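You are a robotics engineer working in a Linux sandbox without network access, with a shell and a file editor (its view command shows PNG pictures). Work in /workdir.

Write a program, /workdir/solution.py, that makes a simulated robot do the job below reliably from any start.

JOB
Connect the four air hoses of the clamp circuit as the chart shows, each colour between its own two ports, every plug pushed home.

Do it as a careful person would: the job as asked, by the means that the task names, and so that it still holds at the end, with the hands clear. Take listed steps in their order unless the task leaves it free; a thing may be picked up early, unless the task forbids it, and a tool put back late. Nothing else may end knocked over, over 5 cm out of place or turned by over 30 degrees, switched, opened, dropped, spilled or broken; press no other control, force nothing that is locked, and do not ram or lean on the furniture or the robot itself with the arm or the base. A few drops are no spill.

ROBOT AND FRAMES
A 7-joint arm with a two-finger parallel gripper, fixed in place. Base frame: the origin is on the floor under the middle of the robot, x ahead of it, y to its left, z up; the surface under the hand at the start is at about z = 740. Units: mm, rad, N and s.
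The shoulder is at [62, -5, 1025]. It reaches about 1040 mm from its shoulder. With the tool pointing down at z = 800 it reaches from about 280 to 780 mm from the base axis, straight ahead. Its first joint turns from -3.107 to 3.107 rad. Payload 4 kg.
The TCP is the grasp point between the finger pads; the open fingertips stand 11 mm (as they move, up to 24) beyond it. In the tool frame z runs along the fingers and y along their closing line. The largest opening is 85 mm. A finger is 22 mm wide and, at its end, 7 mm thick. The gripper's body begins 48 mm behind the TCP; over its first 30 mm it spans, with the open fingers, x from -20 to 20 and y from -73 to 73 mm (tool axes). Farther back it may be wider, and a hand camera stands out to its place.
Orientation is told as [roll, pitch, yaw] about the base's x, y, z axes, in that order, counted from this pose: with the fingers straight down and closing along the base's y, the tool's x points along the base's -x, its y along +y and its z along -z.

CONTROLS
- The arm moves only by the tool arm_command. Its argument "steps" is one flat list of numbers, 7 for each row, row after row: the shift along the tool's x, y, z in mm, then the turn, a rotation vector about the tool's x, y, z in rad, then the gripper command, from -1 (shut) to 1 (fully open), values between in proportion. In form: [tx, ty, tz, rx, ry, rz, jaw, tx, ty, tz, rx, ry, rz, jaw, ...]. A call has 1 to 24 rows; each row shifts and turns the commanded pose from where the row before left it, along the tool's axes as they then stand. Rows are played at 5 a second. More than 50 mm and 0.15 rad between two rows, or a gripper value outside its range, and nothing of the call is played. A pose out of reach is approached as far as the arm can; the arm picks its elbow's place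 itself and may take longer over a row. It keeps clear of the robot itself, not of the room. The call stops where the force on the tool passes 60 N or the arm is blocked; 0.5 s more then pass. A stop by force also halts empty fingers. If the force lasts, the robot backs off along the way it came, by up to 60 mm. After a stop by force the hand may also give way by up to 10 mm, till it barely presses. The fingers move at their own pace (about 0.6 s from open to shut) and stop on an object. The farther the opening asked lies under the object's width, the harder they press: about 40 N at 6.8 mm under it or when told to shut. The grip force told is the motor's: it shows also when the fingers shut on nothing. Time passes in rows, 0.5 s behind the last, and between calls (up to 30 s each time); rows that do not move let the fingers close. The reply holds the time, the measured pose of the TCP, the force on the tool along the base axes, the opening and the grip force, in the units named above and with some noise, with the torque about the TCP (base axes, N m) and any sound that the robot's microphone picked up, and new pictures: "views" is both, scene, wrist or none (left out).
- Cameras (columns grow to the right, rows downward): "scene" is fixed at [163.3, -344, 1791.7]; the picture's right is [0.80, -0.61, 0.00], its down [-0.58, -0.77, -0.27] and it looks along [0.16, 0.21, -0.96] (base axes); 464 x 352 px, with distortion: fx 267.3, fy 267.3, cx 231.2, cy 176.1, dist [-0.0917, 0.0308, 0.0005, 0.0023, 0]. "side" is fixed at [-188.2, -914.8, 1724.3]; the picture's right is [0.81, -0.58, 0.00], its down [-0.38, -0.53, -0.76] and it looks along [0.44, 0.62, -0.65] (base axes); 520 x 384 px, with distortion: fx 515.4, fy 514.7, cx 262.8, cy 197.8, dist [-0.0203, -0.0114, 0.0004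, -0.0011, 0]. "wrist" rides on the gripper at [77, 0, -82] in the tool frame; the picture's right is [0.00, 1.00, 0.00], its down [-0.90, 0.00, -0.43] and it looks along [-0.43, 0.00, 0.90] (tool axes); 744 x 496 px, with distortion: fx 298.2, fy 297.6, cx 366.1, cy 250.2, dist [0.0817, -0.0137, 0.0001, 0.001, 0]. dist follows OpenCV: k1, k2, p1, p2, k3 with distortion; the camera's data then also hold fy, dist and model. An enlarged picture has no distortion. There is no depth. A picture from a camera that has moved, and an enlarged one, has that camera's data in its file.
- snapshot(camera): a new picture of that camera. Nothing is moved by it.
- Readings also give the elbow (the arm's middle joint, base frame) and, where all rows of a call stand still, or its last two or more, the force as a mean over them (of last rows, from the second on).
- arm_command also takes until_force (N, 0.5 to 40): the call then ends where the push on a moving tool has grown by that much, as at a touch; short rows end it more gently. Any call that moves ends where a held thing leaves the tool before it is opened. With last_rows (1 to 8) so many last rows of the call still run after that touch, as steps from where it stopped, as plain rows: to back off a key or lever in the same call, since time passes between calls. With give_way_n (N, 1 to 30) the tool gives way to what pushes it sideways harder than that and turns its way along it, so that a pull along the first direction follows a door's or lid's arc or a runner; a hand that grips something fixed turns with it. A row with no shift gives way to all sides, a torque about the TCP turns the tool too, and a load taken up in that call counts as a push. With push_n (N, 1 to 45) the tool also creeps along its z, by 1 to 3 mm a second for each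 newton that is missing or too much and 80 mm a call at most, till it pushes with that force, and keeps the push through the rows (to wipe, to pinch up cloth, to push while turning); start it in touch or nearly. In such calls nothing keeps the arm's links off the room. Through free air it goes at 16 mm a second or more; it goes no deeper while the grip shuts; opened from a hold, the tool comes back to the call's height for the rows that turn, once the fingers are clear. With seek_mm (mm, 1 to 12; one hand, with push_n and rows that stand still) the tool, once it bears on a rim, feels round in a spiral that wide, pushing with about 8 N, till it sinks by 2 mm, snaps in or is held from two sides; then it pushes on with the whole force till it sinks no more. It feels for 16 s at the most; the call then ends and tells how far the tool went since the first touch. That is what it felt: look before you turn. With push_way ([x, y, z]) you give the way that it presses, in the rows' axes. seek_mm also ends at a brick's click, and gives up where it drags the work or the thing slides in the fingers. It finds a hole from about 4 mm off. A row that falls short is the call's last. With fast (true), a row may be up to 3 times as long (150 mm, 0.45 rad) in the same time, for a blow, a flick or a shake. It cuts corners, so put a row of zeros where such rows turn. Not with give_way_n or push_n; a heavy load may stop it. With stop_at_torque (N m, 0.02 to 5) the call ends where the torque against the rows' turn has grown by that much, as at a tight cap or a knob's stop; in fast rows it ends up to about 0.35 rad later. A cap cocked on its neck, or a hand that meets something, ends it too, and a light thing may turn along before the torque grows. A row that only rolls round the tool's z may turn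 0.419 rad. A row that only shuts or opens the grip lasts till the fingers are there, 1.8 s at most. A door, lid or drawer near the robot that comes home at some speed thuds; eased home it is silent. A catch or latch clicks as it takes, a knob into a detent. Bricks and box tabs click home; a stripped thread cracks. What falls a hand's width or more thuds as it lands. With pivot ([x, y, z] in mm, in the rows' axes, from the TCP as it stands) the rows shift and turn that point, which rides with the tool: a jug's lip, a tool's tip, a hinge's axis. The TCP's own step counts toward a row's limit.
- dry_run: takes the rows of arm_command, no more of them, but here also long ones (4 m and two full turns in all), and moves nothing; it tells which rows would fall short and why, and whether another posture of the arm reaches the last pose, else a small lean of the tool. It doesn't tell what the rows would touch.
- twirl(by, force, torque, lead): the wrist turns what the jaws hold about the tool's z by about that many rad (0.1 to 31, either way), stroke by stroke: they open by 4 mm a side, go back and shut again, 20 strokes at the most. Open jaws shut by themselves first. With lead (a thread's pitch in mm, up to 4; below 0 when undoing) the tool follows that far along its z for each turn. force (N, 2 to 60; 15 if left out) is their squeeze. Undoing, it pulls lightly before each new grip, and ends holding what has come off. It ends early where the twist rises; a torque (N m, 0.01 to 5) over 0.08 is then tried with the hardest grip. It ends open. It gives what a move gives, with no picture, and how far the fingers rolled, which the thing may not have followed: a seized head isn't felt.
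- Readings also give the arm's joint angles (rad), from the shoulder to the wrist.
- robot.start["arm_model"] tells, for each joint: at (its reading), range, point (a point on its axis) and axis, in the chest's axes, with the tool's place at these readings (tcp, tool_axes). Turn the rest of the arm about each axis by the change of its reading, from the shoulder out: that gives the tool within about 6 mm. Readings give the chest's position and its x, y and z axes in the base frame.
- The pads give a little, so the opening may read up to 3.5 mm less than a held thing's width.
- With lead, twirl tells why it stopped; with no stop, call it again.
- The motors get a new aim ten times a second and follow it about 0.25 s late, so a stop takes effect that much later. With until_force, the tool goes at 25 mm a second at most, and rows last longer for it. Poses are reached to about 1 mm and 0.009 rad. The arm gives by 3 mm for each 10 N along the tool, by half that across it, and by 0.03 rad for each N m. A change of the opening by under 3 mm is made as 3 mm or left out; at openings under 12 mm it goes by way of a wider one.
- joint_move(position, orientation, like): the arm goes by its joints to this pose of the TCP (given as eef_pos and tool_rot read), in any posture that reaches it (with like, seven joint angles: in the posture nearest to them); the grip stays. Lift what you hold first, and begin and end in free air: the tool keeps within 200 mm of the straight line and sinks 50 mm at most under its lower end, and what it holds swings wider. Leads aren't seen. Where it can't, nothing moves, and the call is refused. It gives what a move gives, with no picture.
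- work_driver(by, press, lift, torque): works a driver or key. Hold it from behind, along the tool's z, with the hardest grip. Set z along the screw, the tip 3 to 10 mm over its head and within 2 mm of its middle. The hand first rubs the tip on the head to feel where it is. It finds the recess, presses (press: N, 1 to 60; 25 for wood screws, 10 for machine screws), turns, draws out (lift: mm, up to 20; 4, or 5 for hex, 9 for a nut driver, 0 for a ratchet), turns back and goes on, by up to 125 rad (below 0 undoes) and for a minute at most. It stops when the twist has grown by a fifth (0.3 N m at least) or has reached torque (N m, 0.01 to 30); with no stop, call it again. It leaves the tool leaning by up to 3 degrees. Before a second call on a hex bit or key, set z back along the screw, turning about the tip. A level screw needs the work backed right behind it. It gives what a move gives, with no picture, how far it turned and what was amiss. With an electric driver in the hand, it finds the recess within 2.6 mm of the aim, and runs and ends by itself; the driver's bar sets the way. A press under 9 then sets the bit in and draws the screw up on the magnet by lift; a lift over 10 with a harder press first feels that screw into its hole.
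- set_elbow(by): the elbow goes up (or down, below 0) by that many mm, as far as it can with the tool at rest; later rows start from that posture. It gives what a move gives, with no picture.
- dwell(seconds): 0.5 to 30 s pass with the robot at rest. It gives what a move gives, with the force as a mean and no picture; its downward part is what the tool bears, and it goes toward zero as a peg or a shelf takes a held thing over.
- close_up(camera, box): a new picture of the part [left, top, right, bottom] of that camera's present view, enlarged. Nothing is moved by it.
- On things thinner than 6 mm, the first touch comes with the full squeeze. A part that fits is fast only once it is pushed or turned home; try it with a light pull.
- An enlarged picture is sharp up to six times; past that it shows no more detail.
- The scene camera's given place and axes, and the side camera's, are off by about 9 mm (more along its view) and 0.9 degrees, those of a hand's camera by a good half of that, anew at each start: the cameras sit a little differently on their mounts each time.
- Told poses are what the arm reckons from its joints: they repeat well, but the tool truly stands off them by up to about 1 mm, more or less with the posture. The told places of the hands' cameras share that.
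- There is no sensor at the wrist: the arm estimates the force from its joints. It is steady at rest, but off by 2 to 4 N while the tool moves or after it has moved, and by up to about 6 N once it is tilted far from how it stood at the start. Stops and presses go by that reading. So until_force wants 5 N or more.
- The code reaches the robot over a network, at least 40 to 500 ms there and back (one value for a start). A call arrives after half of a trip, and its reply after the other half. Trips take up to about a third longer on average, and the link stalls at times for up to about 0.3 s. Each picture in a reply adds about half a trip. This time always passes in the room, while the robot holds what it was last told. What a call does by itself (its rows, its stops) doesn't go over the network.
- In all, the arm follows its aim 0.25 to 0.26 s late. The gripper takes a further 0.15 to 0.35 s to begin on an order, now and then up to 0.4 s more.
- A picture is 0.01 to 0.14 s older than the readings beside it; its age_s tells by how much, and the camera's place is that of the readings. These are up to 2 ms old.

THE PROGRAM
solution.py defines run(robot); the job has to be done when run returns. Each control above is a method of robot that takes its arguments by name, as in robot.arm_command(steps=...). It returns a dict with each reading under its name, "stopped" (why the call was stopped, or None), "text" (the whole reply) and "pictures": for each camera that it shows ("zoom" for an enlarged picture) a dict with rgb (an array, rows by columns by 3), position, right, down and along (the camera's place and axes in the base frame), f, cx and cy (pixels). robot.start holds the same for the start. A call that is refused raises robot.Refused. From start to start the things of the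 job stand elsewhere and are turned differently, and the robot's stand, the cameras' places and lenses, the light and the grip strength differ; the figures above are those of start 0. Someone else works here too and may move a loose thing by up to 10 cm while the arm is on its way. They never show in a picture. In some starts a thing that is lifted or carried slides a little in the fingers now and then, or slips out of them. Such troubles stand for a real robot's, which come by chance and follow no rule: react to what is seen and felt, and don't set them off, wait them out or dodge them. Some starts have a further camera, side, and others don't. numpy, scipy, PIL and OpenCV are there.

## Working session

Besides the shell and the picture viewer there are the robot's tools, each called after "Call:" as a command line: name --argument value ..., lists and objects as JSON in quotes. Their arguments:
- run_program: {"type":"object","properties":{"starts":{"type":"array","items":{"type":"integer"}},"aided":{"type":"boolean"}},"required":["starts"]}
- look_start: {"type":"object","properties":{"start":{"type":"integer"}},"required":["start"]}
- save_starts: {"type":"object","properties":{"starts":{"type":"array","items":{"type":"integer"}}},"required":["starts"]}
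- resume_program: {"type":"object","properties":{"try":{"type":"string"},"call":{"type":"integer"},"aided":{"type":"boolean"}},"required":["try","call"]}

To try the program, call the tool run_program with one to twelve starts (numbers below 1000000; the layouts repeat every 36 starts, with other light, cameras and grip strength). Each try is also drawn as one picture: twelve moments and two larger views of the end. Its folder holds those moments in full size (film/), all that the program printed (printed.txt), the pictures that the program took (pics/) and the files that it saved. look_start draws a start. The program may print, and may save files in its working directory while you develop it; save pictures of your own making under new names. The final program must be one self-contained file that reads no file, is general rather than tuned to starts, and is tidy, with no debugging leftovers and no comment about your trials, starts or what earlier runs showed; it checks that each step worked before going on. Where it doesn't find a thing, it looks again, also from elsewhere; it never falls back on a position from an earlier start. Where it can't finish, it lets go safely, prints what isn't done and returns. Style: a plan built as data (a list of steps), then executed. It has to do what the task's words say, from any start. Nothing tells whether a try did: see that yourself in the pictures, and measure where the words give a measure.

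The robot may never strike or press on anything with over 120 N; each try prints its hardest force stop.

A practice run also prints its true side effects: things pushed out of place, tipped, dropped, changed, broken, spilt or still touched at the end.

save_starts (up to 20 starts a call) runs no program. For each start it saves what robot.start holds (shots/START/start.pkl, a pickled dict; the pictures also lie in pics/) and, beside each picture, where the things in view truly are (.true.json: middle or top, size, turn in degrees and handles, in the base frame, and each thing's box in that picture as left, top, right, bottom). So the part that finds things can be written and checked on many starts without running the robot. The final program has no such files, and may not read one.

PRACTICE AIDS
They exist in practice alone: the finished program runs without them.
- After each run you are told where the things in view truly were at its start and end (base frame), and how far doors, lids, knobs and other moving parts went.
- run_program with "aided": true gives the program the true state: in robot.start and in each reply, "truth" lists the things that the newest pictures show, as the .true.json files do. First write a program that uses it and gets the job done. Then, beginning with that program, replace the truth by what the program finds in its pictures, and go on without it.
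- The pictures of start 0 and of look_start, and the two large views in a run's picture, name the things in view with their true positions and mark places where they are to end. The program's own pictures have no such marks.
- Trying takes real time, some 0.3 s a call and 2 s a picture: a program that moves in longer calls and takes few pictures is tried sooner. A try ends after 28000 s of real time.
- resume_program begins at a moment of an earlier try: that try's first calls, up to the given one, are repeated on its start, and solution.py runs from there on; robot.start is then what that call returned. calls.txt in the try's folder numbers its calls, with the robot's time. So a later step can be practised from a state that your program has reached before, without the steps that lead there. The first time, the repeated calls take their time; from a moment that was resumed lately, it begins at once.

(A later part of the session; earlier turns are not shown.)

```bash
cd /workdir && cat src/f_plan.py
```

```text
# ------------------------------------------------------------------ planning
HOVER, HIGH = 32.0, 110.0                 # the last look before a grasp; the way down to it
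LEAN_COSTS = {35: 0.0, 45: 0.1, 55: 0.6, 70: 0.2, 90: 0.0, 110: 0.2}   # degrees between fingers and plug
SEATING_LEANS = (35, 45, 55)
AZIMUTHS = np.radians(np.arange(-180, 180, 15))
HANG, HANG_OUT = 250.0, 70.0              # how far a free plug hangs under its upright mate, and away from the hand
TOUCHDOWN = 205.0                         # how far from its mate's port that plug is set down
LANDINGS = [(185, 0, 0), (160, 0, 0), (175, 0.15, 0.4), (175, -0.15, -0.4), (175, 0.1, -0.3), (175, -0.1, 0.3)]
SPOTS = [*itertools.product((-105, 185), range(-420, 330, 45)),        # free bench round the board
         *itertools.product((-50, 5, 60, 115), (-420, -375, -330, 235, 280, 325))]
OVER_PORT = 45.0                          # a carried plug arrives this far over its home
LEG = 5                                   # poses for each leg of a way

# The tool's way from the grasp on; the port it ends at, if any; where a loose plug will then lie.
Move = collections.namedtuple("Move", "way grasp port spot")
# A route for a plug: stations(plug, azimuth of the hand); outward is the bearing of its loose mate, if any.
Route = collections.namedtuple("Route", "cost port stations spot outward")


def held_plug(lean, bite):
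    """A plug in the tool frame whose axis passes this far inside the pads' leading corner."""
    sin, cos = np.sin(np.radians(lean)), np.cos(np.radians(lean))
    axis, inward = np.array([sin, 0, cos]), np.array([cos, 0, -sin])
    on_axis = np.array([-np.copysign(PAD_HALF, cos), 0, fingertip(HOLD_OPENING)]) + bite * inward
    on_pads = bite * abs(cos) / -sin, min(bite * sin / abs(cos), (2 * PAD_HALF - bite * abs(cos)) / sin)
    return Plug(on_axis + (np.sign(cos) * np.mean(on_pads) + 2 * (lean in SEATING_LEANS)) * axis, axis)


def pose_holding(held, plug, side):
    """The tool pose that puts the held plug here, with the camera to this side of it."""
    inward = across(held.axis, np.array([held.axis[2], 0, -held.axis[0]]))
    side = across(plug.axis, side)
    axes = (np.stack([plug.axis, side, np.cross(plug.axis, side)], axis=1)
            @ np.stack([held.axis, inward, np.cross(held.axis, inward)]))
    return pose(axes, plug.middle - axes @ held.middle)


class Grasp:
    """A way to take a plug, or its hose stub mm behind it; side is where the camera is."""

    def __init__(self, plug, lean, bite, side, stub=0.0):
        self.plug, self.side, self.stub, self.held = plug, side, stub, held_plug(lean, bite)
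        self.tool = pose_holding(self.held, plug, side)
        self.cost = 0.05 * (10 - bite) + LEAN_COSTS[lean] + 0.5 * abs(self.tool[2, 1]) + stub / 100
        self.q = self.q_high = None


def sides_of(plug):
    """Directions square to the plug from which a hand can come down on it."""
    top, rolls = across(plug.axis), AZIMUTHS[:, None]
    sides = np.cos(rolls) * top + np.sin(rolls) * np.cross(plug.axis, top)
    return sides[np.abs(np.cross(sides, plug.axis)[:, 2]) < 0.6]


def raised(poses, height):
    poses = np.array(poses)
    poses[..., 2, 3] += height
    return poses


def backed(tools, distance):
    """Tool poses drawn back upwards in the plane between the fingers."""
    tools = np.array(tools)
    closing = tools[..., :3, 1]
    tools[..., :3, 3] += distance * unit(UP - closing * closing[..., 2:])
    return tools


def azimuth_of(tool, held):
    """To which side of the plug the hand is once the plug is stood upright the shortest way."""
    stand = Rotation.align_vectors([-UP], [tool[:3, :3] @ held.axis])[0].as_matrix()
    return bearing(-stand @ tool[:3, 2])


def carry_way(grasp, route, azimuth, swing):
    """Tool poses that take the held plug through the route's stations.

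    A station is a place for the plug, how far it is upright by then and how far it is swung."""
    stand = Rotation.align_vectors([-UP], [grasp.plug.axis])[0].as_rotvec()
    stations = [(grasp.plug.middle, 0, 0), (grasp.plug.middle + 45 * UP, 0, 0), *route.stations(grasp.plug, azimuth)]
    table = np.array([[*place, upright, swung] for place, upright, swung in stations])
    table = np.concatenate([np.linspace(a, b, LEG + 1)[1:] for a, b in zip(table, table[1:])])
    way = np.tile(np.eye(4), (len(table), 1, 1))
    way[:, :3, :3] = turn(table[:, 4:] * swing * UP) @ turn(table[:, 3:4] * stand) @ grasp.tool[:3, :3]
    way[:, :3, 3] = table[:, :3] - way[:, :3, :3] @ grasp.held.middle
    return way


class Planner:
    """Grasps and ways for one hose. It shuns what it has tried since the last plug went home."""

    def __init__(self, room, joints, colour, ports):
        self.room, self.joints, self.colour, self.ports = room, joints, colour, ports
        self.forget()

    def forget(self):
        self.rounds = 0                   # plans asked for
        self.taken = []                   # grasps
        self.laid = []                    # spots
        self.seatings = []                # ports and the hand's azimuth there

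    @property
    def free_ports(self):
        return [port for port in self.ports if port not in self.room.seated]

    @property
    def anchor(self):
        """Where the hose leaves its seated plug, or None."""
        return next((self.room.home(port).at(FERRULE_END) for port in self.ports if port in self.room.seated), None)

    def next_move(self, plugs):
        """Seats one of the loose plugs; else lays one where it is easier to take; else drags the hose there."""
        self.rounds += 1
        fresh = [plug for plug in plugs if sum(plug.off(g.plug)[0] < 10 for g in self.taken) < 2]
        move = (self.finishing(fresh)
                or self.seating(self.plug_grasps(fresh, plugs, SEATING_LEANS))
                or self.shifting(self.plug_grasps(fresh, plugs, LEAN_COSTS))
                or self.shifting(self.hose_grasps(plugs)))
        if move is None:
            raise Trouble("it lies where it cannot be taken")
        self.taken.append(move.grasp)
        if move.port:
            self.seatings.append((move.port, bearing(-move.way[-1, :3, 2])))
        else:
            self.laid.append(move.spot)
        return move

    # ---- grasps
    def workable(self, grasps, cloud):
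        """Those of the grasps that are free and in reach, one for each posture, cheapest first."""
        room, joints = self.room, self.joints
        grasps = [g for g in grasps if g.tool[2, 2] < -0.45]
        tools = np.array([g.tool for g in grasps]).reshape(-1, 4, 4)
        for back, opening in ((0, GRIP_OPENING), (0, HOLD_OPENING), (14, GRIP_OPENING), (HOVER, GRIP_OPENING),
                              (65, GRIP_OPENING)):
            if not grasps:
                return []
            fingers, rest = room.clearance(backed(tools, back), opening)
            pinched, brushed = brushing(cloud, backed(tools, back), opening)
            costs = (0.06 * (5 - fingers).clip(0) + 0.03 * (12 - rest).clip(0)
                     + 0.25 * pinched.clip(0, 4) + 0.02 * brushed.clip(0, 15))
            for g, cost in zip(grasps, costs):
                g.cost += cost
            free = (fingers > 0.5) & (rest > 4)
            grasps, tools = list(itertools.compress(grasps, free)), tools[free]
        found = []
        ways = raised(np.repeat(backed(tools, HOVER)[:, None], 4, axis=1), np.linspace(0, HIGH, 4))
        for swivel in SWIVELS if grasps else []:
            low, margin = joints.solve(tools, swivel)
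            trail, on_the_way = joints.follow(low, ways)
            margin = np.minimum(margin, on_the_way)
            free = (margin > 0.08) & (room.arm_clearance(joints.forward(low)[1]) > 8)
            for i in np.nonzero(free)[0]:
                g = copy.copy(grasps[i])
                g.q, g.q_high = low[i], trail[i, -1]
                g.cost += 0.3 * abs(swivel) + 3 * max(0, 0.3 - margin[i])
                found.append(g)
        return sorted(found, key=lambda g: g.cost)

    def acceptable(self, grasps, others):
        """The workable grasps, with these plugs in the way too; the more rounds, the less choosy."""
        for g in grasps:
            g.cost += sum(far < 10 and turned < 0.35 for far, turned in (gap(g.tool, old.tool) for old in self.taken))
        loose, self.room.loose = self.room.loose, self.room.loose + others
        grasps = self.workable(grasps, self.room.cloud())
        self.room.loose = loose
        return [g for g in grasps if g.cost < 1.5 + 0.5 * self.rounds + g.stub / 100]

    def plug_grasps(self, wanted, plugs, leans):
        grasps = []
        for plug in wanted:
            grasps += self.acceptable([Grasp(plug, *how) for how in itertools.product(leans, (7, 10), sides_of(plug))],
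                                      [mate for mate in plugs if mate is not plug])
        return sorted(grasps, key=lambda g: g.cost)

    def hose_grasps(self, plugs):
        """Grasps on the hose near a loose plug, or near where it runs out of sight."""
        cloud, anchor, grasps = self.room.hoses[self.colour], self.anchor, []
        if not len(cloud):
            return []
        farthest = cloud[np.linalg.norm(cloud - (cloud.mean(axis=0) if anchor is None else anchor), axis=1).argmax()]
        ends = [plug.at(FERRULE_END) for plug in plugs] or [farthest]
        for middle, direction in stretches(cloud):
            to_end = min((end - middle for end in ends), key=np.linalg.norm)
            hold = self.room.settled(Plug(middle, direction * np.copysign(1, direction @ to_end)), HOSE_RADIUS)
            stub = np.linalg.norm(to_end) - FERRULE_END + (0 if plugs else 30)
            if 40 < stub < 170:
                grasps += [Grasp(hold, *how, stub) for how in itertools.product((70, 90, 110), (2, 7), sides_of(hold))]
        return self.acceptable(grasps, plugs)

    def ease(self, plugs):
        """For each of these lying plugs, the cost of the best plain leaning grasp (3 if there is none)."""
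        costs = {id(plug): 3.0 for plug in plugs}
        grasps = [Grasp(plug, lean, 7, UP) for plug in plugs for lean in (35, 45)]
        for g in self.workable(grasps, self.room.cloud(but=self.colour)):
            costs[id(g.plug)] = min(costs[id(g.plug)], g.cost)
        return np.array(list(costs.values()))

    def clutter(self, a, b):
        """A cost for the other hoses round the line from a to b."""
        return 0.03 * min(30, np.sum(rod_distance(self.room.cloud(but=self.colour), a, b) < 40))

    def first_workable(self, options):
        """Of (cost, function for the way, move) the cheapest that the arm can follow without touching anything."""
        room, joints = self.room, self.joints
        options = sorted(options, key=lambda option: option[0])
        for start in range(0, min(len(options), 2000), 100):
            costs, makers, moves = zip(*options[start:start + 100])
            ways = np.array([make() for make in makers])
            trails, margins = joints.follow(np.array([move.grasp.q for move in moves]), ways)
            for i in np.argsort(costs + 3 * (0.3 - margins).clip(0)):
                if margins[i] > 0.08 and room.arm_clearance(joints.forward(trails[i])[1]).min() > 8:
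                    fingers, rest = room.clearance(ways[i, 2:-3], HOLD_OPENING)
                    if fingers.min() > 1 and rest.min() > 5:
                        return moves[i]._replace(way=ways[i])
        return None

    # ---- to a port
    def seat_costs(self, held, port):
        """What it costs to push the held plug home with the hand at each azimuth (inf: no room)."""
        room, cloud = self.room, self.room.cloud(but=self.colour)
        tools = np.array([pose_holding(held, room.home(port), heading(a)) for a in AZIMUTHS])
        cost = np.zeros(len(tools))
        for height, back, opening in ((-2, 0, HOLD_OPENING), (0, 0, GRIP_OPENING), (0, 25, GRIP_OPENING),
                                      (25, 0, HOLD_OPENING)):
            poses = raised(tools, height)
            poses[:, :3, 3] -= back * poses[:, :3, 2]
            fingers, rest = room.clearance(poses, opening)
            pinched, brushed = brushing(cloud, poses, opening)
            cost += 0.06 * (12 - rest).clip(0) + 0.15 * pinched.clip(0, 6) + 0.03 * brushed.clip(0, 20)
            cost[(fingers < -4) | (rest < 5)] = np.inf
        over = room.home(port).at(-10)
        cost += [0.1 * min(5, np.sum(rod_distance(cloud, over, over + 125 * heading(a)) < 25)) for a in AZIMUTHS]
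        for old_port, azimuth in self.seatings:
            cost += (old_port == port) & (np.abs(wrap(AZIMUTHS - azimuth)) < 0.5)
        return cost

    def arrival(self, port, height):
        home = self.room.home(port).middle
        return [(home + height * UP, 1, 1), (home + OVER_PORT * UP, 1, 1), (home, 1, 1)]

    def tethered_stations(self, port, plug, _):
        """For a plug whose mate is home: up, across and down."""
        bench, halfway = self.room.bench, (plug.middle + self.room.ports[port]) / 2
        return [(np.r_[plug.middle[:2], max(bench + 130, plug.middle[2] + 55)], 0.3, 0),
                (np.r_[halfway[:2], bench + 190], 0.8, 0.5), *self.arrival(port, 110)]

    def laying_stations(self, port, tip, early, swung, plug, azimuth):
        """Up till the mate hangs free (early: how far along by then), across, down with it at tip, and to the port."""
        start, foot = (np.r_[place[:2], self.room.bench] for place in (plug.middle, self.room.ports[port]))
        down = tip + HANG_OUT * heading(azimuth)
        return [(start + 0.3 * early * (down - start) + 200 * UP, 0.4, 0.2 * swung),
                (start + early * (down - start) + (HANG + 150) * UP, 0.8, swung), (down + (HANG + 150) * UP, 1, 0.9),
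                (down + HANG * UP, 1, 1), ((down + foot) / 2 + 190 * UP, 1, 1), *self.arrival(port, 75)]

    def laying_routes(self):
        """For a free hose: routes on which its other plug comes to lie on the bench, easy to take."""
        room, ranked = self.room, []
        for port in self.ports:
            foot = np.r_[room.ports[port][:2], room.bench]
            angles = [a for a in np.radians(np.arange(0, 360, 10)) if room.is_open(foot + TOUCHDOWN * heading(a), 32)
                      and room.distance(foot + np.outer((165, TOUCHDOWN), heading(a)), False).min() > 30]
            mates = [Plug(foot + far * heading(a + aside) + SLEEVE_RADIUS * UP, heading(a + turned))
                     for a in angles for far, aside, turned in LANDINGS]
            room.seated[port] = self.colour
            costs = self.ease(mates).reshape(-1, len(LANDINGS)).mean(axis=1)
            del room.seated[port]
            for a, cost, spot in zip(angles, costs, mates[::len(LANDINGS)]):
                ranked.append((cost + self.clutter(spot.at(-110), spot.at(30)), port, a, spot, foot))
        routes = []
        for cost, port, angle, spot, foot in sorted(ranked, key=lambda entry: entry[0]):
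            if all(route.port != port or abs(wrap(route.outward - angle)) > 0.6 for route in routes):
                for extra, early, swung in ((0, 0, 0), (0.1, 0, 0.6), (0.3, 0.5, 0.6)):
                    stations = functools.partial(self.laying_stations, port, foot + TOUCHDOWN * heading(angle), early, swung)
                    routes.append(Route(cost + extra, port, stations, spot, angle))
        return routes

    def finishing(self, plugs):
        """The move for a plug that stands in its port already: its way is the grasp alone."""
        for plug, port in itertools.product(plugs, self.free_ports):
            if plug.off(self.room.home(port))[0] < 10 and abs(plug.axis[2]) > 0.9:
                for grasp in self.plug_grasps([Plug(plug.middle, -UP)], [], SEATING_LEANS):
                    return Move(grasp.tool[None], grasp, port, None)
        return None

    def seating(self, grasps):
        """The cheapest move that takes a plug to a free port."""
        if not grasps:
            return None
        routes = self.laying_routes() if self.anchor is None else [
            Route(0.0, port, functools.partial(self.tethered_stations, port), None, None) for port in self.free_ports]
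        options, known = [], {}
        for grasp, route in itertools.product(grasps[:14], routes):
            key = (route.port, *grasp.held.middle)
            if key not in known:
                known[key] = self.seat_costs(grasp.held, route.port)
            outward = bearing(self.anchor - self.room.ports[route.port]) if route.outward is None else route.outward
            costs = known[key] + grasp.cost + route.cost + 0.8 * (np.cos(AZIMUTHS - outward) + 0.35).clip(0)
            shortest = wrap(AZIMUTHS - azimuth_of(grasp.tool, grasp.held))
            for azimuth, cost, short in zip(AZIMUTHS, costs, shortest):
                for swing in (short, short - np.copysign(2 * np.pi, short)):
                    if np.isfinite(cost) and abs(swing) < 4:
                        options.append((cost + 0.15 * abs(swing), functools.partial(carry_way, grasp, route, azimuth, swing),
                                        Move(None, grasp, route.port, route.spot)))
        return self.first_workable(options)

    # ---- to a better place on the bench
    def shift_way(self, grasp, spot):
        """Tool poses that lay a plug on the spot: stem first if it is held itself, else trailing its hose."""
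        level = Rotation.align_vectors([unit(grasp.plug.axis * [1, 1, 0])], [grasp.plug.axis])[0].as_matrix()
        axes = turn(wrap(bearing(spot.axis) - bearing(grasp.plug.axis)) * UP) @ level @ grasp.tool[:3, :3]
        laid, top = pose(axes, spot.at(-grasp.stub) - axes @ grasp.held.middle), 125 + 0.8 * grasp.stub
        way = [grasp.tool, backed(grasp.tool, 45), raised(grasp.tool, max(55, top - grasp.plug.middle[2] + spot.middle[2]))]
        if grasp.stub:
            ahead = shifted(laid, (grasp.stub + 25) * spot.axis)
            way += [raised(ahead, top), raised(ahead, grasp.stub + 20), raised(laid, 20), raised(laid, 8)]
        else:
            way += [shifted(laid, top * UP - 50 * spot.axis), raised(laid, 30), raised(laid, 1.5)]
        way = np.concatenate([between(A, B, np.arange(1, LEG + 1) / LEG) for A, B in zip(way, way[1:])])
        if grasp.stub and self.anchor is not None:
            out = way[:, :3, 3] + way[:, :3, :3] @ grasp.held.middle - self.anchor
            tether = max(HOSE_LENGTH - 10 - grasp.stub, np.linalg.norm(grasp.plug.middle - self.anchor))
            way[:, :3, 3] -= unit(out) * (np.linalg.norm(out, axis=1, keepdims=True) - tether).clip(0)
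        return way

    def shifting(self, grasps):
        """The cheapest move that lays a plug where it is easy to take."""
        if not grasps:
            return None
        room, anchor = self.room, self.anchor
        spots = [Plug([x, y, SLEEVE_RADIUS], heading(a)).moved(room.board) for x, y in SPOTS for a in AZIMUTHS[::2]]
        if anchor is None:
            spots = [spot for spot in spots if spot.off(grasps[0].plug)[0] < 300]
        else:
            spots = [spot for spot in spots
                     if np.linalg.norm(out := spot.at(FERRULE_END) - anchor) < 190 and unit(out) @ spot.axis > -0.2]
        spots = [spot for spot in spots if room.distance(spot.middle[None], False)[0] >= room.REACH]
        costs, options = self.ease(spots), []
        for spot, cost in zip(spots, costs):
            beside = [c for other, c in zip(spots, costs) if other.off(spot)[0] < 1 and other.off(spot)[1] < 0.6]
            cost += np.mean(beside) + self.clutter(spot.at(-90), spot.at(30))
            cost += 0.7 * sum(far < 50 and turned < 0.8 for far, turned in map(spot.off, self.laid))
            for g in grasps[:8]:
                far, turned = g.plug.off(spot)
                options.append((g.cost + cost + far / 300 + 0.25 * turned, functools.partial(self.shift_way, g, spot),
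                                Move(None, g, None, spot)))
        return self.first_workable(options)
```

```bash
cd /workdir && cat src/g_job.py
```

```text
# ------------------------------------------------------------------ the job
PUSH_LIMIT, SNAG = 48.0, 15.0             # N: the hardest push on a plug, the hardest pull on a hose
ON_SLEEVE, ON_HOSE = (12.5, 17.0), (1.0, 7.0)                          # what the opening reads
TRIES = 10                                # moves for each plug


class Job:
    """The steps of the job and what is known about the bench."""

    def __init__(self, robot):
        self.arm = Arm(robot)
        self.joints = self.arm.joints
        self.column = self.joints.points[1]
        self.room = None
        self.held = None                  # the gripped plug in the tool frame
        self.trail = []                   # tool poses since the last pick
        self.hints = {}                   # colour -> where its loose plugs were last

    # ---- getting about
    def travel(self, q, exactly=True):
        """Over the things on the bench to this posture."""
        arm, room = self.arm, self.room
        count = 2 + int(np.abs(q - arm.q).max() / 0.12)
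        line = self.joints.forward(np.linspace(arm.q, q, count))[0]
        line[0] = arm.tool
        for height in (200, 170, 140) if room else ():
            over = line.copy()
            over[:, 2, 3] = over[:, 2, 3].clip(room.bench + height)
            way = cut_up([line[0], *over, line[-1]], 45, 0.14)
            trail, margin = self.joints.follow(arm.q[None], way[None])
            if (margin[0] > min(0.02, self.joints.margin(arm.q) - 0.02) and np.abs(trail[0, -1] - q).max() < 1.3
                    and np.min(room.clearance(way[2::2], arm.opening), initial=99) > 15
                    and room.arm_clearance(self.joints.forward(trail[0])[1]).min() > 8):
                arm.move(*way, stride=46)
                break
        if gap(arm.tool, line[-1])[0] > 10 or np.abs(arm.q - q).max() > (0.15 if exactly else 0.7):
            if not arm.swing(q):
                raise Trouble("the arm did not get where it was sent")

    def go_to_see(self, target, lean, distance, roll=None):
        """Brings the camera to look at the target, leaning from straight down. Tells whether it can."""
        rolls = (bearing(target - self.column) if roll is None else roll) + np.array([0, 0.4, -0.4, 0.9, -0.9])
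        for share in (1.0, 0.7, 0.4):
            direction = unit(share * np.r_[lean, 0] - UP)
            goals = np.array([self.arm.sight_pose(target, direction, distance, r) for r in rolls])
            if self.room and self.room.seated:
                goals[:, :3, 3] += np.outer((self.room.bench + 190 - goals[:, 2, 3]).clip(0), direction / direction[2])
            options = []
            for swivel in SWIVELS:
                q, margin = self.joints.solve(goals, swivel)
                cost = np.abs(rolls - rolls[0]) + abs(swivel) + 3 * (0.3 - margin).clip(0)
                options += [(cost[i], i, q[i]) for i in np.nonzero(margin > 0.08)[0]]
            for _, i, q in sorted(options, key=lambda option: option[0]):
                if not self.room or np.min(self.room.clearance(goals[i:i + 1], self.arm.opening)) > 25:
                    self.travel(q, exactly=False)
                    return True
        return False

    def withdraw(self):
        """Opens the fingers a little and takes the hand up, clear of the hoses."""
        arm = self.arm
        arm.grip(GRIP_OPENING)
        if self.room and (rise := self.room.bench + 190 - arm.tool[2, 3]) > 0:
            arm.move(backed(arm.tool, 25), raised(arm.tool, max(30, rise)), stride=15)

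    # ---- the board
    def survey(self):
        """Finds the board and calibrates the hand camera on its ports."""
        ahead = 0.5 * bearing(self.arm.tool[:3, 3]) - 0.2
        for turned, radius in itertools.product((0, -0.6, 0.6, -1.2, 1.2), (460, 600)):
            if self.go_to_see(radius * heading(ahead + turned) + BENCH_Z * UP, (0, 0), 400):
                views = [self.arm.look()]
                board, count = match_board(ring_places(views[0], BENCH_Z + PORT_HEIGHT))
                if count >= 5 and self.measure_board(board, views):
                    return
                self.room = None
        raise Trouble("the board was not found")

    def measure_board(self, board, views):
        self.room = Room(board, {}, self.column)
        for place, lean, distance, roll in SURVEY_VIEWS:
            if self.go_to_see(carried(board, place), board[:2, :2] @ lean, distance, bearing(board[:3, 0]) + roll):
                views.append(self.arm.look())
        result = calibrate(views, board)
        if result is None:
            return False
        self.arm.fix, board, ports = result
        self.room = room = Room(board, ports, self.column)
        for view in views:
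            view.camera = view.told @ self.arm.fix
        for colour in HUES:
            self.take_hint(colour, views[::-1])
            flat = np.concatenate([view.at_height(Tint(view, colour, board).ridge(), room.bench + HOSE_RADIUS)
                                   for view in views[-2:]])
            room.hoses[colour] = thinned(flat[room.is_open(flat, 10) & (room.distance(flat, False) > 15)])
        return True

    # ---- finding plugs
    def take_hint(self, colour, views):
        """Notes where the first of the views that shows loose plugs of this colour has them."""
        room = self.room
        for view in views:
            pixels = Tint(view, colour, room.board).blobs(room.bench + 10)
            for port in room.seated:
                seated = room.home(port).middle
                pixels = pixels[np.linalg.norm(pixels - view.pixels(seated), axis=1) * view.depth(seated) / view.f[0] > 13]
            places = view.at_height(pixels, room.bench + 10)
            if len(places := places[room.is_open(places)]):
                self.hints[colour] = places[np.linalg.norm(places - places[0], axis=1) < 150].mean(axis=0)
                return True
        return False

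    def observe(self, target):
        """Looks at the target from three sides and learns how the hoses lie there. Gives each colour's tints."""
        room, out, views = self.room, (target - self.column)[:2], []
        for angle in (2.1, 0, -2.1):
            lean = unit(out) * np.clip((np.linalg.norm(out) - 520) / 800, -0.3, 0.3)
            if self.go_to_see(target, lean + 0.33 * heading(bearing(out) + angle)[:2], 300):
                views.append(self.arm.look_closely(target, 150))
        tints = {colour: [Tint(view, colour, room.board) for view in views] for colour in HUES}
        for colour, cloud in room.hoses.items() if len(views) > 1 else ():
            in_sight = np.all([view.shows(view.pixels(cloud)) for view in views], axis=0)
            cloud = np.r_[cloud[~in_sight], hose_points(tints[colour], room.board)]
            room.hoses[colour] = cloud[room.is_open(cloud)]
        return tints

    def loose_plugs(self, tints):
        room = self.room
        plugs = [plug for plug in find_plugs(tints, room.board)
                 if all(plug.off(room.home(port))[0] > 10 for port in room.seated)]
        return [room.settled(plug) for plug in plugs]

    def locate(self, colour, anchor):
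        """The loose plugs of this colour, none if only its hose is seen, and the pictures' tints."""
        room = self.room
        for search in [None, None, *SEARCH_VIEWS]:
            if search and self.go_to_see(carried(room.board, search), (0, 0), 420):
                self.take_hint(colour, [self.arm.look()])
            if colour not in self.hints:
                continue
            tints = self.observe(self.hints.pop(colour))
            if plugs := self.loose_plugs(tints[colour])[:2 if anchor is None else 1]:
                self.hints[colour] = np.mean([plug.middle for plug in plugs], axis=0)
                room.loose = [plug for other in HUES if other != colour for plug in self.loose_plugs(tints[other])]
                for plug in plugs:
                    cloud = room.hoses[colour]
                    room.hoses[colour] = cloud[rod_distance(cloud, plug.at(-15), plug.at(20)) > 13]
                return plugs, tints[colour]
            if not search:
                self.take_hint(colour, [tint.view for tint in tints[colour]])
        if anchor is not None:
            self.observe(anchor)
        if len(cloud := room.hoses[colour]) < 20:
            raise Trouble("it was not found")
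        self.observe(cloud.mean(axis=0))
        return [], []

    def inspect(self, colour, ports):
        """Looks at a connected hose. A plug that is missing or stands too high counts as loose again."""
        room = self.room
        tints = self.observe(np.mean([room.ports[port] for port in ports], axis=0))[colour]
        for port in ports:
            home = room.home(port)
            plug, quality = fit_sleeve(Plug(home.at(-2), home.axis), tints)
            missing = len(tints) > 1 and all(sample(t.share, t.view.pixels(outline(home, t.view.eye)[0] * 0.7 + home.middle * 0.3)).mean() < 0.1
                                             for t in tints)
            if missing or (quality > 0.5 and plug.middle[2] - home.middle[2] > 3):
                print(f"{colour} hose: its plug is not home in {port}")
                self.hints[colour] = home.middle
                del room.seated[port]

    # ---- handling a plug
    def pick(self, colour, grasp, tints):
        """Takes the hose, or the plug after a last look from just over it."""
        arm, room = self.arm, self.room
        arm.opening = GRIP_OPENING
        self.travel(grasp.q_high)
        if not arm.move(backed(grasp.tool, HOVER), stride=25):
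            raise Trouble("the way down to it is blocked")
        if grasp.stub:
            goal = backed(grasp.tool, -2)
        else:
            close = Tint(arm.look_closely(grasp.plug.middle, 35), colour, room.board)
            plug, _ = fit_sleeve(grasp.plug, [*tints, close, close], (3, 1.5, 1))
            if agreement(plug, close) < 0.4 or plug.off(grasp.plug)[0] > 5:
                raise Trouble("the plug is not seen where it was")
            goal = pose_holding(grasp.held, room.settled(plug), grasp.side)
        arm.move(backed(goal, 14))
        arm.move(goal, stride=5, touch=8)
        if gap(arm.tool, goal)[0] > 4:
            raise Trouble("the fingers met something on the way down")
        arm.grip(0)
        self.held = grasp.held
        self.check_grip(ON_HOSE if grasp.stub else ON_SLEEVE)
        self.trail = [arm.tool]
        room.hoses[colour] = np.zeros((0, 3))

    def check_grip(self, widths=ON_SLEEVE):
        if not widths[0] < self.arm.reading["grip_width"] < widths[1]:
            raise Trouble("it is not between the fingers as it should be")

    def carry(self, colour, grasp, way):
        """Along the way, as long as the grip holds and the hose runs free."""
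        for leg in np.split(way, range(LEG - 2, len(way), LEG)):
            arrived = self.arm.move(*leg, stride=28, touch=SNAG)
            self.hints[colour] = np.r_[carried(self.arm.tool, grasp.held.middle)[:2], self.room.bench + 10]
            self.check_grip(ON_HOSE if grasp.stub else ON_SLEEVE)
            if not arrived:
                raise Trouble("it caught on something")
            self.trail += list(leg)

    def look_at_held(self, colour, grasp):
        """Measures the plug between the fingers. Gives the picture, or None if the plug is hidden."""
        self.check_grip()
        view = self.arm.look_closely(carried(self.arm.tool, grasp.held.at(14)), 42)
        held = measure_held(grasp.held, self.arm.tool_in(view), Tint(view, colour, self.room.board))
        self.held = held or self.held
        return held and view

    def bore_in(self, view, port):
        """The port's place, moved onto the line on which the picture shows its bore."""
        place = self.room.ports[port]
        pixel = view and bore_pixel(view, brass(view), place, 3)
        if pixel is None:
            return place
        ray = view.rays([pixel])[0]
        return view.eye + ray * ((place - view.eye) @ ray)

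    def press(self, bore):
        """Pushes straight down, taking out side forces. Tells whether it snapped and how deep the stem got."""
        arm, rest = self.arm, self.arm.force
        load, snapped = np.zeros(3), False
        for _ in range(24):
            step = np.r_[0.25 * load[:2], -4 if load[2] < 20 else -2]
            arm.play([arm.row(step / 2)] * 2 + [np.zeros(6)])
            load, snapped = arm.force - rest, arm.heard("snap")
            depth = bore[2] - carried(arm.tool, self.held.at(STEM_END))[2]
            missed = (load[2] > 12 and depth < 1) or (load[2] > 28 and depth < 4)
            if snapped or missed or load[2] > PUSH_LIMIT or depth > STEM_LENGTH + 2.5 or arm.reading["stopped"]:
                break
        for _ in range(3):
            if abs(load[2]) > 4:
                arm.play([arm.row(load * [0.15, 0.15, 0.55] / 2)] * 2 + [np.zeros(6)])
                load = arm.force - rest
        return snapped, depth

    def insert(self, colour, grasp, port):
        """From over the port: aims the stem at the bore and pushes it in. Tells whether the plug snapped home."""
        arm, side, bore = self.arm, -self.arm.tool[:3, 2], self.room.ports[port]

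        def stem_at(place):
            return pose_holding(self.held, Plug(place + STEM_END * UP, -UP), side)

        self.look_at_held(colour, grasp)
        arm.move(stem_at(bore + 7 * UP), stride=12, touch=10)
        towards = unit(side * [1, 1, 0])
        for further, aside in ((0, 0), (0, 0), (2.5, 0), (-2.5, 0), (0, 2), (0, -2), (5, 0), (-5, 0)):
            if further == aside == 0:
                bore = self.bore_in(self.look_at_held(colour, grasp), port)
            aim = bore + further * towards + aside * np.cross(UP, towards) + 3 * UP
            for _ in range(3):
                if np.linalg.norm(carried(arm.tool, self.held.at(STEM_END)) - aim) > 0.8:
                    arm.move(stem_at(aim))
            snapped, depth = self.press(bore)
            self.check_grip()
            if snapped or 4 < depth < STEM_LENGTH + 2.5:
                return snapped
            arm.move(stem_at(bore + 7 * UP), stride=12)
        raise Trouble("the stem did not find the bore")

    def push_home(self, colour, grasp, port, snapped):
        """With the stem in the bore: takes a new grip and pushes till the plug is home, then lets go."""
        arm, room, side = self.arm, self.room, -self.arm.tool[:3, 2]
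        home, self.trail = room.home(port), []
        for _ in range(3):
            if snapped:
                break
            seen = self.look_at_held(colour, grasp)
            short = carried(arm.tool, self.held.middle)[2] - home.middle[2] if seen else 5.0
            if snapped := short < 1.3:
                break
            arm.grip(GRIP_OPENING)
            arm.move(raised(pose_holding(grasp.held, home, side), min(short, 7)))
            arm.grip(0)
            self.held = grasp.held
            self.check_grip()
            snapped, _ = self.press(room.ports[port])
        arm.grip(GRIP_OPENING)
        arm.move(shifted(arm.tool, 45 * side), stride=12)
        if not snapped:
            raise Trouble("the plug did not snap home")
        room.seated[port] = colour

    def lay_down(self, goal):
        self.arm.move(goal, stride=6, touch=8)
        self.trail = []

    def put_back(self, colour):
        """Takes what the fingers still hold back to where it lay."""
        if self.trail and self.arm.reading["grip_width"] > ON_HOSE[0]:
            start = self.trail[0]
            if self.arm.move(*self.trail[:0:-1], backed(start, 25), touch=SNAG):
                self.hints[colour] = start[:3, 3]
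                self.lay_down(raised(start, 1))
        self.trail = []

    def advance(self, planner):
        """Brings a plug of the planner's hose home, or to a better place for that."""
        colour = planner.colour
        plugs, tints = self.locate(colour, planner.anchor)
        for plug, port in itertools.product(plugs, planner.free_ports):
            if plug.off(self.room.home(port))[0] < 2 and abs(plug.axis[2]) > 0.9:
                self.room.seated[port] = colour
                return
        move = planner.next_move(plugs)
        self.pick(colour, move.grasp, tints)
        if move.port is None:
            self.carry(colour, move.grasp, move.way[2:-4])
            self.lay_down(move.way[-1])
        else:
            snapped = False
            if len(move.way) > 1:
                self.carry(colour, move.grasp, move.way[2:-LEG])
                snapped = self.insert(colour, move.grasp, move.port)
            self.push_home(colour, move.grasp, move.port, snapped)
            planner.forget()
        if move.spot:
            self.hints[colour] = move.spot.middle

    def connect(self, colour, *ports):
        """Sees to it that this hose has a plug home in each of the two ports."""
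        planner = Planner(self.room, self.joints, colour, ports)
        for _ in range(2 * TRIES):
            try:
                if planner.free_ports:
                    self.advance(planner)
                else:
                    self.inspect(colour, ports)
                    if not planner.free_ports:
                        return
            except Trouble as trouble:
                print(f"{colour} hose: {trouble}")
                self.put_back(colour)
            self.withdraw()
            if planner.rounds >= TRIES:
                break
        raise Trouble(f"the {colour} hose is not connected")


# Looks at the board: place and lean in the board frame, the camera's distance and roll.
SURVEY_VIEWS = [((40, -40, 58), (0, 0), 230, 0), ((40, -40, 58), (0, 0.5), 230, 1.5), ((40, -40, 58), (0.5, 0), 230, 0),
                ((40, -40, 58), (0, -0.5), 230, -1.5), ((0, 220, 0), (0.1, 0), 360, 0), ((0, -320, 0), (0.1, 0), 360, 0)]
SEARCH_VIEWS = [(0, -50, 0), (0, -350, 0), (0, 250, 0), (150, -50, 0), (100, -500, 0), (100, 380, 0)]

CIRCUIT = [("yellow", "OUT", "PUSH"), ("blue", "AIR", "P"), ("green", "B", "PULL"), ("red", "A", "IN")]
# The second round looks at every hose again and mends what the later ones disturbed.
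PLAN = [(Job.survey,), *[(Job.connect, *hose) for hose in 2 * CIRCUIT], (Job.withdraw,)]


def run(robot):
    job, undone = Job(robot), {}
    for step in PLAN:
        action, *arguments = step
        try:
            action(job, *arguments)
            undone.pop(step, None)
        except Trouble as trouble:
            undone[step] = trouble
            if job.room is None:
                break
    print("Not done: " + "; ".join(map(str, undone.values())) if undone else "All four hoses are connected.")
```

```bash
cd /workdir && cat src/dev.py t16.py dv.py show.sh ed.py
```

```text
# ================= development hooks =================
import pickle, time as _time
np.set_printoptions(precision=1, suppress=True, linewidth=200)
LOG = open('log.txt', 'w') if __import__('os').path.basename(__import__('os').getcwd()) != 'workdir' else None
TXT = open('texts.txt', 'w') if LOG else None
def log(*a):
    if LOG: print(*a, file=LOG, flush=True)
class Spy:
    def __init__(s, r): s.r = r; s.start = r.start; s.Refused = r.Refused; s.n = 0; s.truth = []; s.pic = None; s.peak = 0
    def __getattr__(s, name):
        f = getattr(s.r, name)
        def call(**k):
            s.n += 1
            try: o = f(**k)
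            except s.Refused as e:
                log(s.n, 'REFUSED', name, str(e)[:150]); raise
            if o.get('truth') is not None:
                t = o['truth']; s.truth = t['things'] if isinstance(t, dict) else t
            if name in ('close_up', 'snapshot'): s.pic = o['pictures']
            if LOG: print('#%d' % s.n, name, {a: b for a, b in k.items() if a != 'steps'}, len(k.get('steps', [])) // 7, o['text'].replace('\n', ' | '), file=TXT, flush=True)
            if o.get('contact_force'): s.peak = max(getattr(s, 'peak', 0), o['contact_force'][2])
            extra = [l for l in o['text'].split('\n') if l.startswith('heard')]
            if o.get('stopped') or (extra and extra != ['heard: snap']) or 'push_n' in k or VERBOSE[0]:
                log('   #%d' % s.n, name, {a: b for a, b in k.items() if a in ('until_force', 'push_n', 'seek_mm')}, 'stopped:', (o.get('stopped') or '')[:70], extra, o.get('eef_pos'), 'F', o.get('contact_force'), 'w', o.get('grip_width'))
            return o
        return call
VERBOSE = [0]
def B(job, p): return carried(inverse(job.room.board), p)
def BP(job, p):
    q = p.moved(inverse(job.room.board)); return f"{q.middle} h{np.degrees(np.arctan2(q.axis[1], q.axis[0])):.0f} t{np.degrees(np.arcsin(q.axis[2])):.0f}"
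def true_plugs(job, colour): return [x for x in job.arm.robot.truth if x['name'] == colour + ' hose plug']
def err(job, colour, p):
    t = true_plugs(job, colour)
    if not t: return ''
    x = min(t, key=lambda x: np.linalg.norm(p.middle - x['centre']))
    return f"err {p.at(1.5) - x['centre']} tilt {x['tilt']}"
def hook(cls, name, before=None, after=None):
    f = getattr(cls, name)
    def g(self, *a, **k):
        if before: before(self, *a, **k)
        try: r = f(self, *a, **k)
        except Trouble as e:
            log('   #%d TROUBLE in' % (self.arm.robot.n if hasattr(self, 'arm') else 0), name, e); raise
        if after: after(self, r, *a, **k)
        return r
    setattr(cls, name, g)
def N(job): return '#%d %.0fs' % (job.arm.robot.n, job.arm.reading['time_s'])
hook(Job, 'measure_board', after=lambda j, r, *a: log(N(j), r, 'board', j.room.board[:3, 3], np.degrees(np.arctan2(j.room.board[1, 0], j.room.board[0, 0])).round(1), 'fix', j.arm.fix[:3, 3], {c: B(j, h)[:2].round() for c, h in j.hints.items()}))
def _loc(j, r, c, anchor):
    log(N(j), 'locate', c, [BP(j, p) + ' ' + err(j, c, p) for p in r[0]], 'others', len(j.room.loose))
    pickle.dump(dict(plugs=[p.__dict__ for p in r[0]], colour=c, q=j.arm.q, fix=j.arm.fix, hints=j.hints, loose=[p.__dict__ for p in j.room.loose], room={k: v for k, v in j.room.__dict__.items() if k != 'loose'}), open('loc%03d.pkl' % j.arm.robot.n, 'wb'))
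hook(Job, 'locate', after=_loc)
def _mv(p, m, plugs):
    g = m.grasp; b = p.room.board[:3, :3].T @ -m.way[-1, :3, 2]
    log('  plan', m.port and '%s az %.0f' % (m.port, np.degrees(bearing(b))) or 'SHIFT', 'from', BP(p, g.plug), 'stub %.0f' % g.stub if g.stub else '', 'lean %.0f cost %.1f' % (np.degrees(np.arctan2(g.held.axis[0], g.held.axis[2])), g.cost), 'spot', m.spot and BP(p, m.spot))
hook(Planner, 'next_move', after=_mv)
hook(Job, 'pick', after=lambda j, r, *a: log(N(j), ' picked w', j.arm.reading['grip_width'], 'F', j.arm.force))
def _held(j, r, c, g):
    if not r: return log(N(j), ' HIDDEN')
    p = j.held.moved(j.arm.tool_in(r))
    log(N(j), ' held', 'd', j.held.middle - g.held.middle, 'lean %.1f' % np.degrees(np.arctan2(j.held.axis[0], j.held.axis[2])), err(j, c, p))
hook(Job, 'look_at_held', after=_held)
def _seat0(j, c, g, port): VERBOSE[0] = SEAT_VERBOSE
def _seat1(j, r, *a): VERBOSE[0] = 0; log(N(j), ' seated')
SEAT_VERBOSE = 0
hook(Job, 'insert', before=_seat0, after=_seat1)
def _p0(j, *a): j.arm.robot.peak = 0
hook(Job, 'press', before=_p0, after=lambda j, r, *a: log(N(j), ' press', r[0], 'depth %.1f peak %.0f' % (r[1], j.arm.robot.peak)))
def _rec(j, c): VERBOSE[0] = 0
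hook(Job, 'put_back', before=_rec)
def _ins(j, r, c, ports):
    log(N(j), 'inspect', c, [p in j.room.seated for p in ports], [(B(j, x['centre']).round().tolist()) for x in true_plugs(j, c)])
hook(Job, 'inspect', after=_ins)
for _n in ('advance', 'carry', 'travel'): hook(Job, _n)
WATCH = 1
_move = Arm.move
def _watch(self, *way, **k):
    r = _move(self, *way, **k)
    if WATCH and k.get('touch') == SNAG and k.get('stride') == 28:
        self.robot.snapshot(camera='scene'); j = JOB[0]
        c = min((x for x in self.robot.truth if 'plug' in x['name']), key=lambda x: np.linalg.norm(self.tool[:3, 3] - x['centre']))['name']
        log('    leg', B(j, carried(self.tool, j.held.middle)).round(), 'az %.0f' % np.degrees(bearing(j.room.board[:3, :3].T @ -self.tool[:3, 2])), [(B(j, x['centre']).round().tolist(), x['tilt']) for x in self.robot.truth if x['name'] == c], self.force)
    return r
Arm.move = _watch
JOB = []
hook(Job, 'measure_board', before=lambda j, *a: JOB.append(j))
def resumed(robot, run_dir, loc, start):
    """A Job as it stood at a locate of an earlier try."""
    spy = Spy(robot); first = pickle.load(open(f'/workdir/shots/{start}/start.pkl', 'rb')); now = spy.start
    spy.start = first; job = Job(spy); spy.start = now
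    d = pickle.load(open(f'/workdir/{run_dir}/loc{loc:03d}.pkl', 'rb'))
    job.room = Room.__new__(Room); job.room.__dict__.update(d['room']); job.room.loose = []
    job.arm.fix = d['fix']; job.hints = d.get('hints', {})
    job.arm.reading = now if now.get('eef_pos') else spy.dwell(seconds=0.5)
    w = job.arm.reading['grip_width']; job.arm.opening = 0 if w < 18 else w
    JOB.append(job)
    return job
_run = run
def run(robot):
    spy = Spy(robot); t = _time.process_time()
    try: _run(spy)
    except Exception:
        import traceback; log(traceback.format_exc()[-900:]); print('CRASH, see log')
    for cam in ('scene', 'side'):
        try: spy.snapshot(camera=cam)
        except spy.Refused: pass
    log('calls', spy.n, 'cpu', round(_time.process_time() - t))
from dv import *
import sys
def cases(runs):
    for run in runs:
        s=int(run.split('start')[1]); z=zooms(run)
        d=loadloc(sorted(glob.glob(f'runs/{run}/loc*.pkl'))[0]); st=pickle.load(open(f'shots/{s%36 if s%36<20 else 0}/start.pkl','rb'))
        mount=inverse(tool_pose(st))@View(pic(f'runs/{run}/pics/000_wrist.png')).told
        for l in open(f'runs/{run}/log.txt'):
            if ' locate ' in l: c=l.split()[3]
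            if l.startswith('  plan'): lean=int(re.search(r'lean (\d+)',l).group(1))
            if ' held d' in l:
                n=int(l.split()[0][1:]); dd=np.array(re.search(r'd \[(.*?)\]',l).group(1).split(),float); tilt=int(l.split()[-1]) if 'tilt' in l else -1
                v=View(pic(z[n]),d['fix']); tool=v.told@inverse(mount); t=Tint(v,c,d['room'].board)
                est=[(h,measure_old(h,tool,t)) for h in (held_plug(lean,7),held_plug(lean,10))]
                est=[e for e in est if e[1]]
                if not est: continue
                h,m=min(est,key=lambda e:np.linalg.norm(e[1].middle-e[0].middle-dd))
                yield s,n,c,lean,tilt,h,m,tool,t
measure_old=measure_held
STEM_RADIUS,NECK,HR=3.0,3.6,2.0
def ends(plug, eye):
    front = across(plug.axis, unit(eye - plug.middle)); side = np.cross(plug.axis, front)
    height = (eye - plug.middle) @ plug.axis
    points,outs=[],[]
    for along, outer, inner, sign, ys in ((13,6.7,STEM_RADIUS,1,(-5,-4.2,-2,-1,0,1,2,4.2,5)),(-13,6.7,5.0,-1,(-4,-3,-2,-1,0,1,2,3,4)),(-23,NECK,HR,1,np.linspace(-.8,.8,9))):
        y=np.array(ys,float)[:,None]
        if (height-along)*np.sign(along)>0: depth=np.where(np.abs(y)<inner,np.sqrt(np.abs(inner**2-y*y)),-np.sqrt(outer**2-y*y))
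        else: depth=np.sqrt(outer**2-y*y)
        points.append(plug.at(along)+y*side+depth*front); outs.append(np.tile(sign*plug.axis,(9,1)))
    return np.concatenate(points),np.concatenate(outs)
def measure_new(held,tool,tint,sig=0.15,spread=np.array([3.0,1.5,0.12])):
    view=tint.view; inward=np.cross([0,1,0],held.axis)
    def slid(x): return Plug(held.middle+x[0]*held.axis+x[1]*inward,held.axis+x[2]*inward)
    x=np.zeros(3)
    for reach in (9,2.5,1.5):
        _,normals,edges,found,_=edges_near(slid(x).moved(tool),tint,reach,ends)
        if found.reshape(3,-1)[:2].sum(axis=1).min()<4: return None,None
        if reach==9: found[18:]=False
        def offs(x):
            p=ends(slid(x).moved(tool),view.eye)[0]
            return np.sum((view.pixels(p)-edges)*normals,axis=1)*view.depth(p)/view.f[0]
        def misses(x): return np.r_[offs(x)[found]/sig,x/spread]
        x=least_squares(misses,x,x_scale=spread,loss='soft_l1').x
    return slid(x),np.where(found,offs(x),np.nan)
if __name__=='__main__':
    np.set_printoptions(precision=1)
    last=None; R=[]
    for s,n,c,lean,tilt,h,m,tool,t in cases(['018_start1','018_start6','018_start14','018_start18']):
        p,r=measure_new(h,tool,t)
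        inward=np.cross([0,1,0],h.axis)
        def f(p):
            w=p.moved(tool); return 'in %4.1f pitch %5.1f tilt %4.1f tip %4.1f'%((p.middle-h.middle)@inward,np.degrees(np.arcsin(p.axis@inward)),np.degrees(np.arccos(-w.axis[2])),(p.at(26)-h.at(26))@inward)
        if p is not None: R.append(r)
        if last!=(s,c,lean) or tilt>3: print(s,n,c[0],lean,'true',tilt,'| old',f(m)[:22],f(m)[-8:],'| new',p and f(p),p and np.isfinite(r).reshape(3,-1).sum(1))
        last=(s,c,lean)
    np.set_printoptions(precision=2); print(np.nanmedian(R,axis=0).reshape(3,-1))
import json,cv2,pickle,glob,numpy as np
from core import *
from mont import mont
np.set_printoptions(precision=2,suppress=True,linewidth=200)
def pic(f):
    j=json.load(open(f[:-4]+'.json')); j['rgb']=cv2.imread(f)[:,:,::-1]; return j
def loadloc(f):
    d=pickle.load(open(f,'rb')); r=Room.__new__(Room); r.__dict__.update(d['room']); mk=lambda p:Plug(p['middle'],p['axis'])
    r.loose=[mk(p) for p in d['loose']]; d['plugs']=[mk(p) for p in d['plugs']]; d['room']=r; return d
def draw(view,plug,im=None,col=(255,0,255)):
    im=np.ascontiguousarray(view.rgb[:,:,::-1].clip(0,255).astype(np.uint8)) if im is None else im
    for p in view.pixels(np.r_[outline(plug,view.eye)[0],plug.at(np.array([26.,-23]))]): cv2.circle(im,tuple(int(round(x)) for x in p),1,col,-1)
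    return im
def mount_of(run):
    st=View(pic(run+'/pics/000_wrist.png')); return st
import re
def zooms(run):
    "call number -> zoom picture"
    calls=[int(l.split()[0][1:]) for l in open(f'runs/{run}/texts.txt') if l.startswith('#') and l.split()[1]=='close_up']
    return dict(zip(calls,sorted(glob.glob(f'runs/{run}/pics/*_zoom.png'),key=lambda f:int(f.split('/')[-1].split('_')[0]))))
#!/bin/bash
# show.sh dir : compact log
grep -v -E "TROUBLE in (advance|travel)|  held | picked |  seated" $1/log.txt | sed -E 's/ +/ /g; s/\[ /[/g; s/ tilt 90//g; s/stopped: stopped in row/stop/; s/arm_command//' | cut -c1-${2:-170}
def sub(path, old, new):
    path='/workdir/src/'+path
    s=open(path).read(); assert s.count(old)==1,(path,old[:60],s.count(old)); open(path,'w').write(s.replace(old,new))
def cut(path, a, b, new):
    path='/workdir/src/'+path
    s=open(path).read(); assert s.count(a)==1,(a,s.count(a)); i=s.index(a); j=s.index(b,i); open(path,'w').write(s[:i]+new+s[j:])
```

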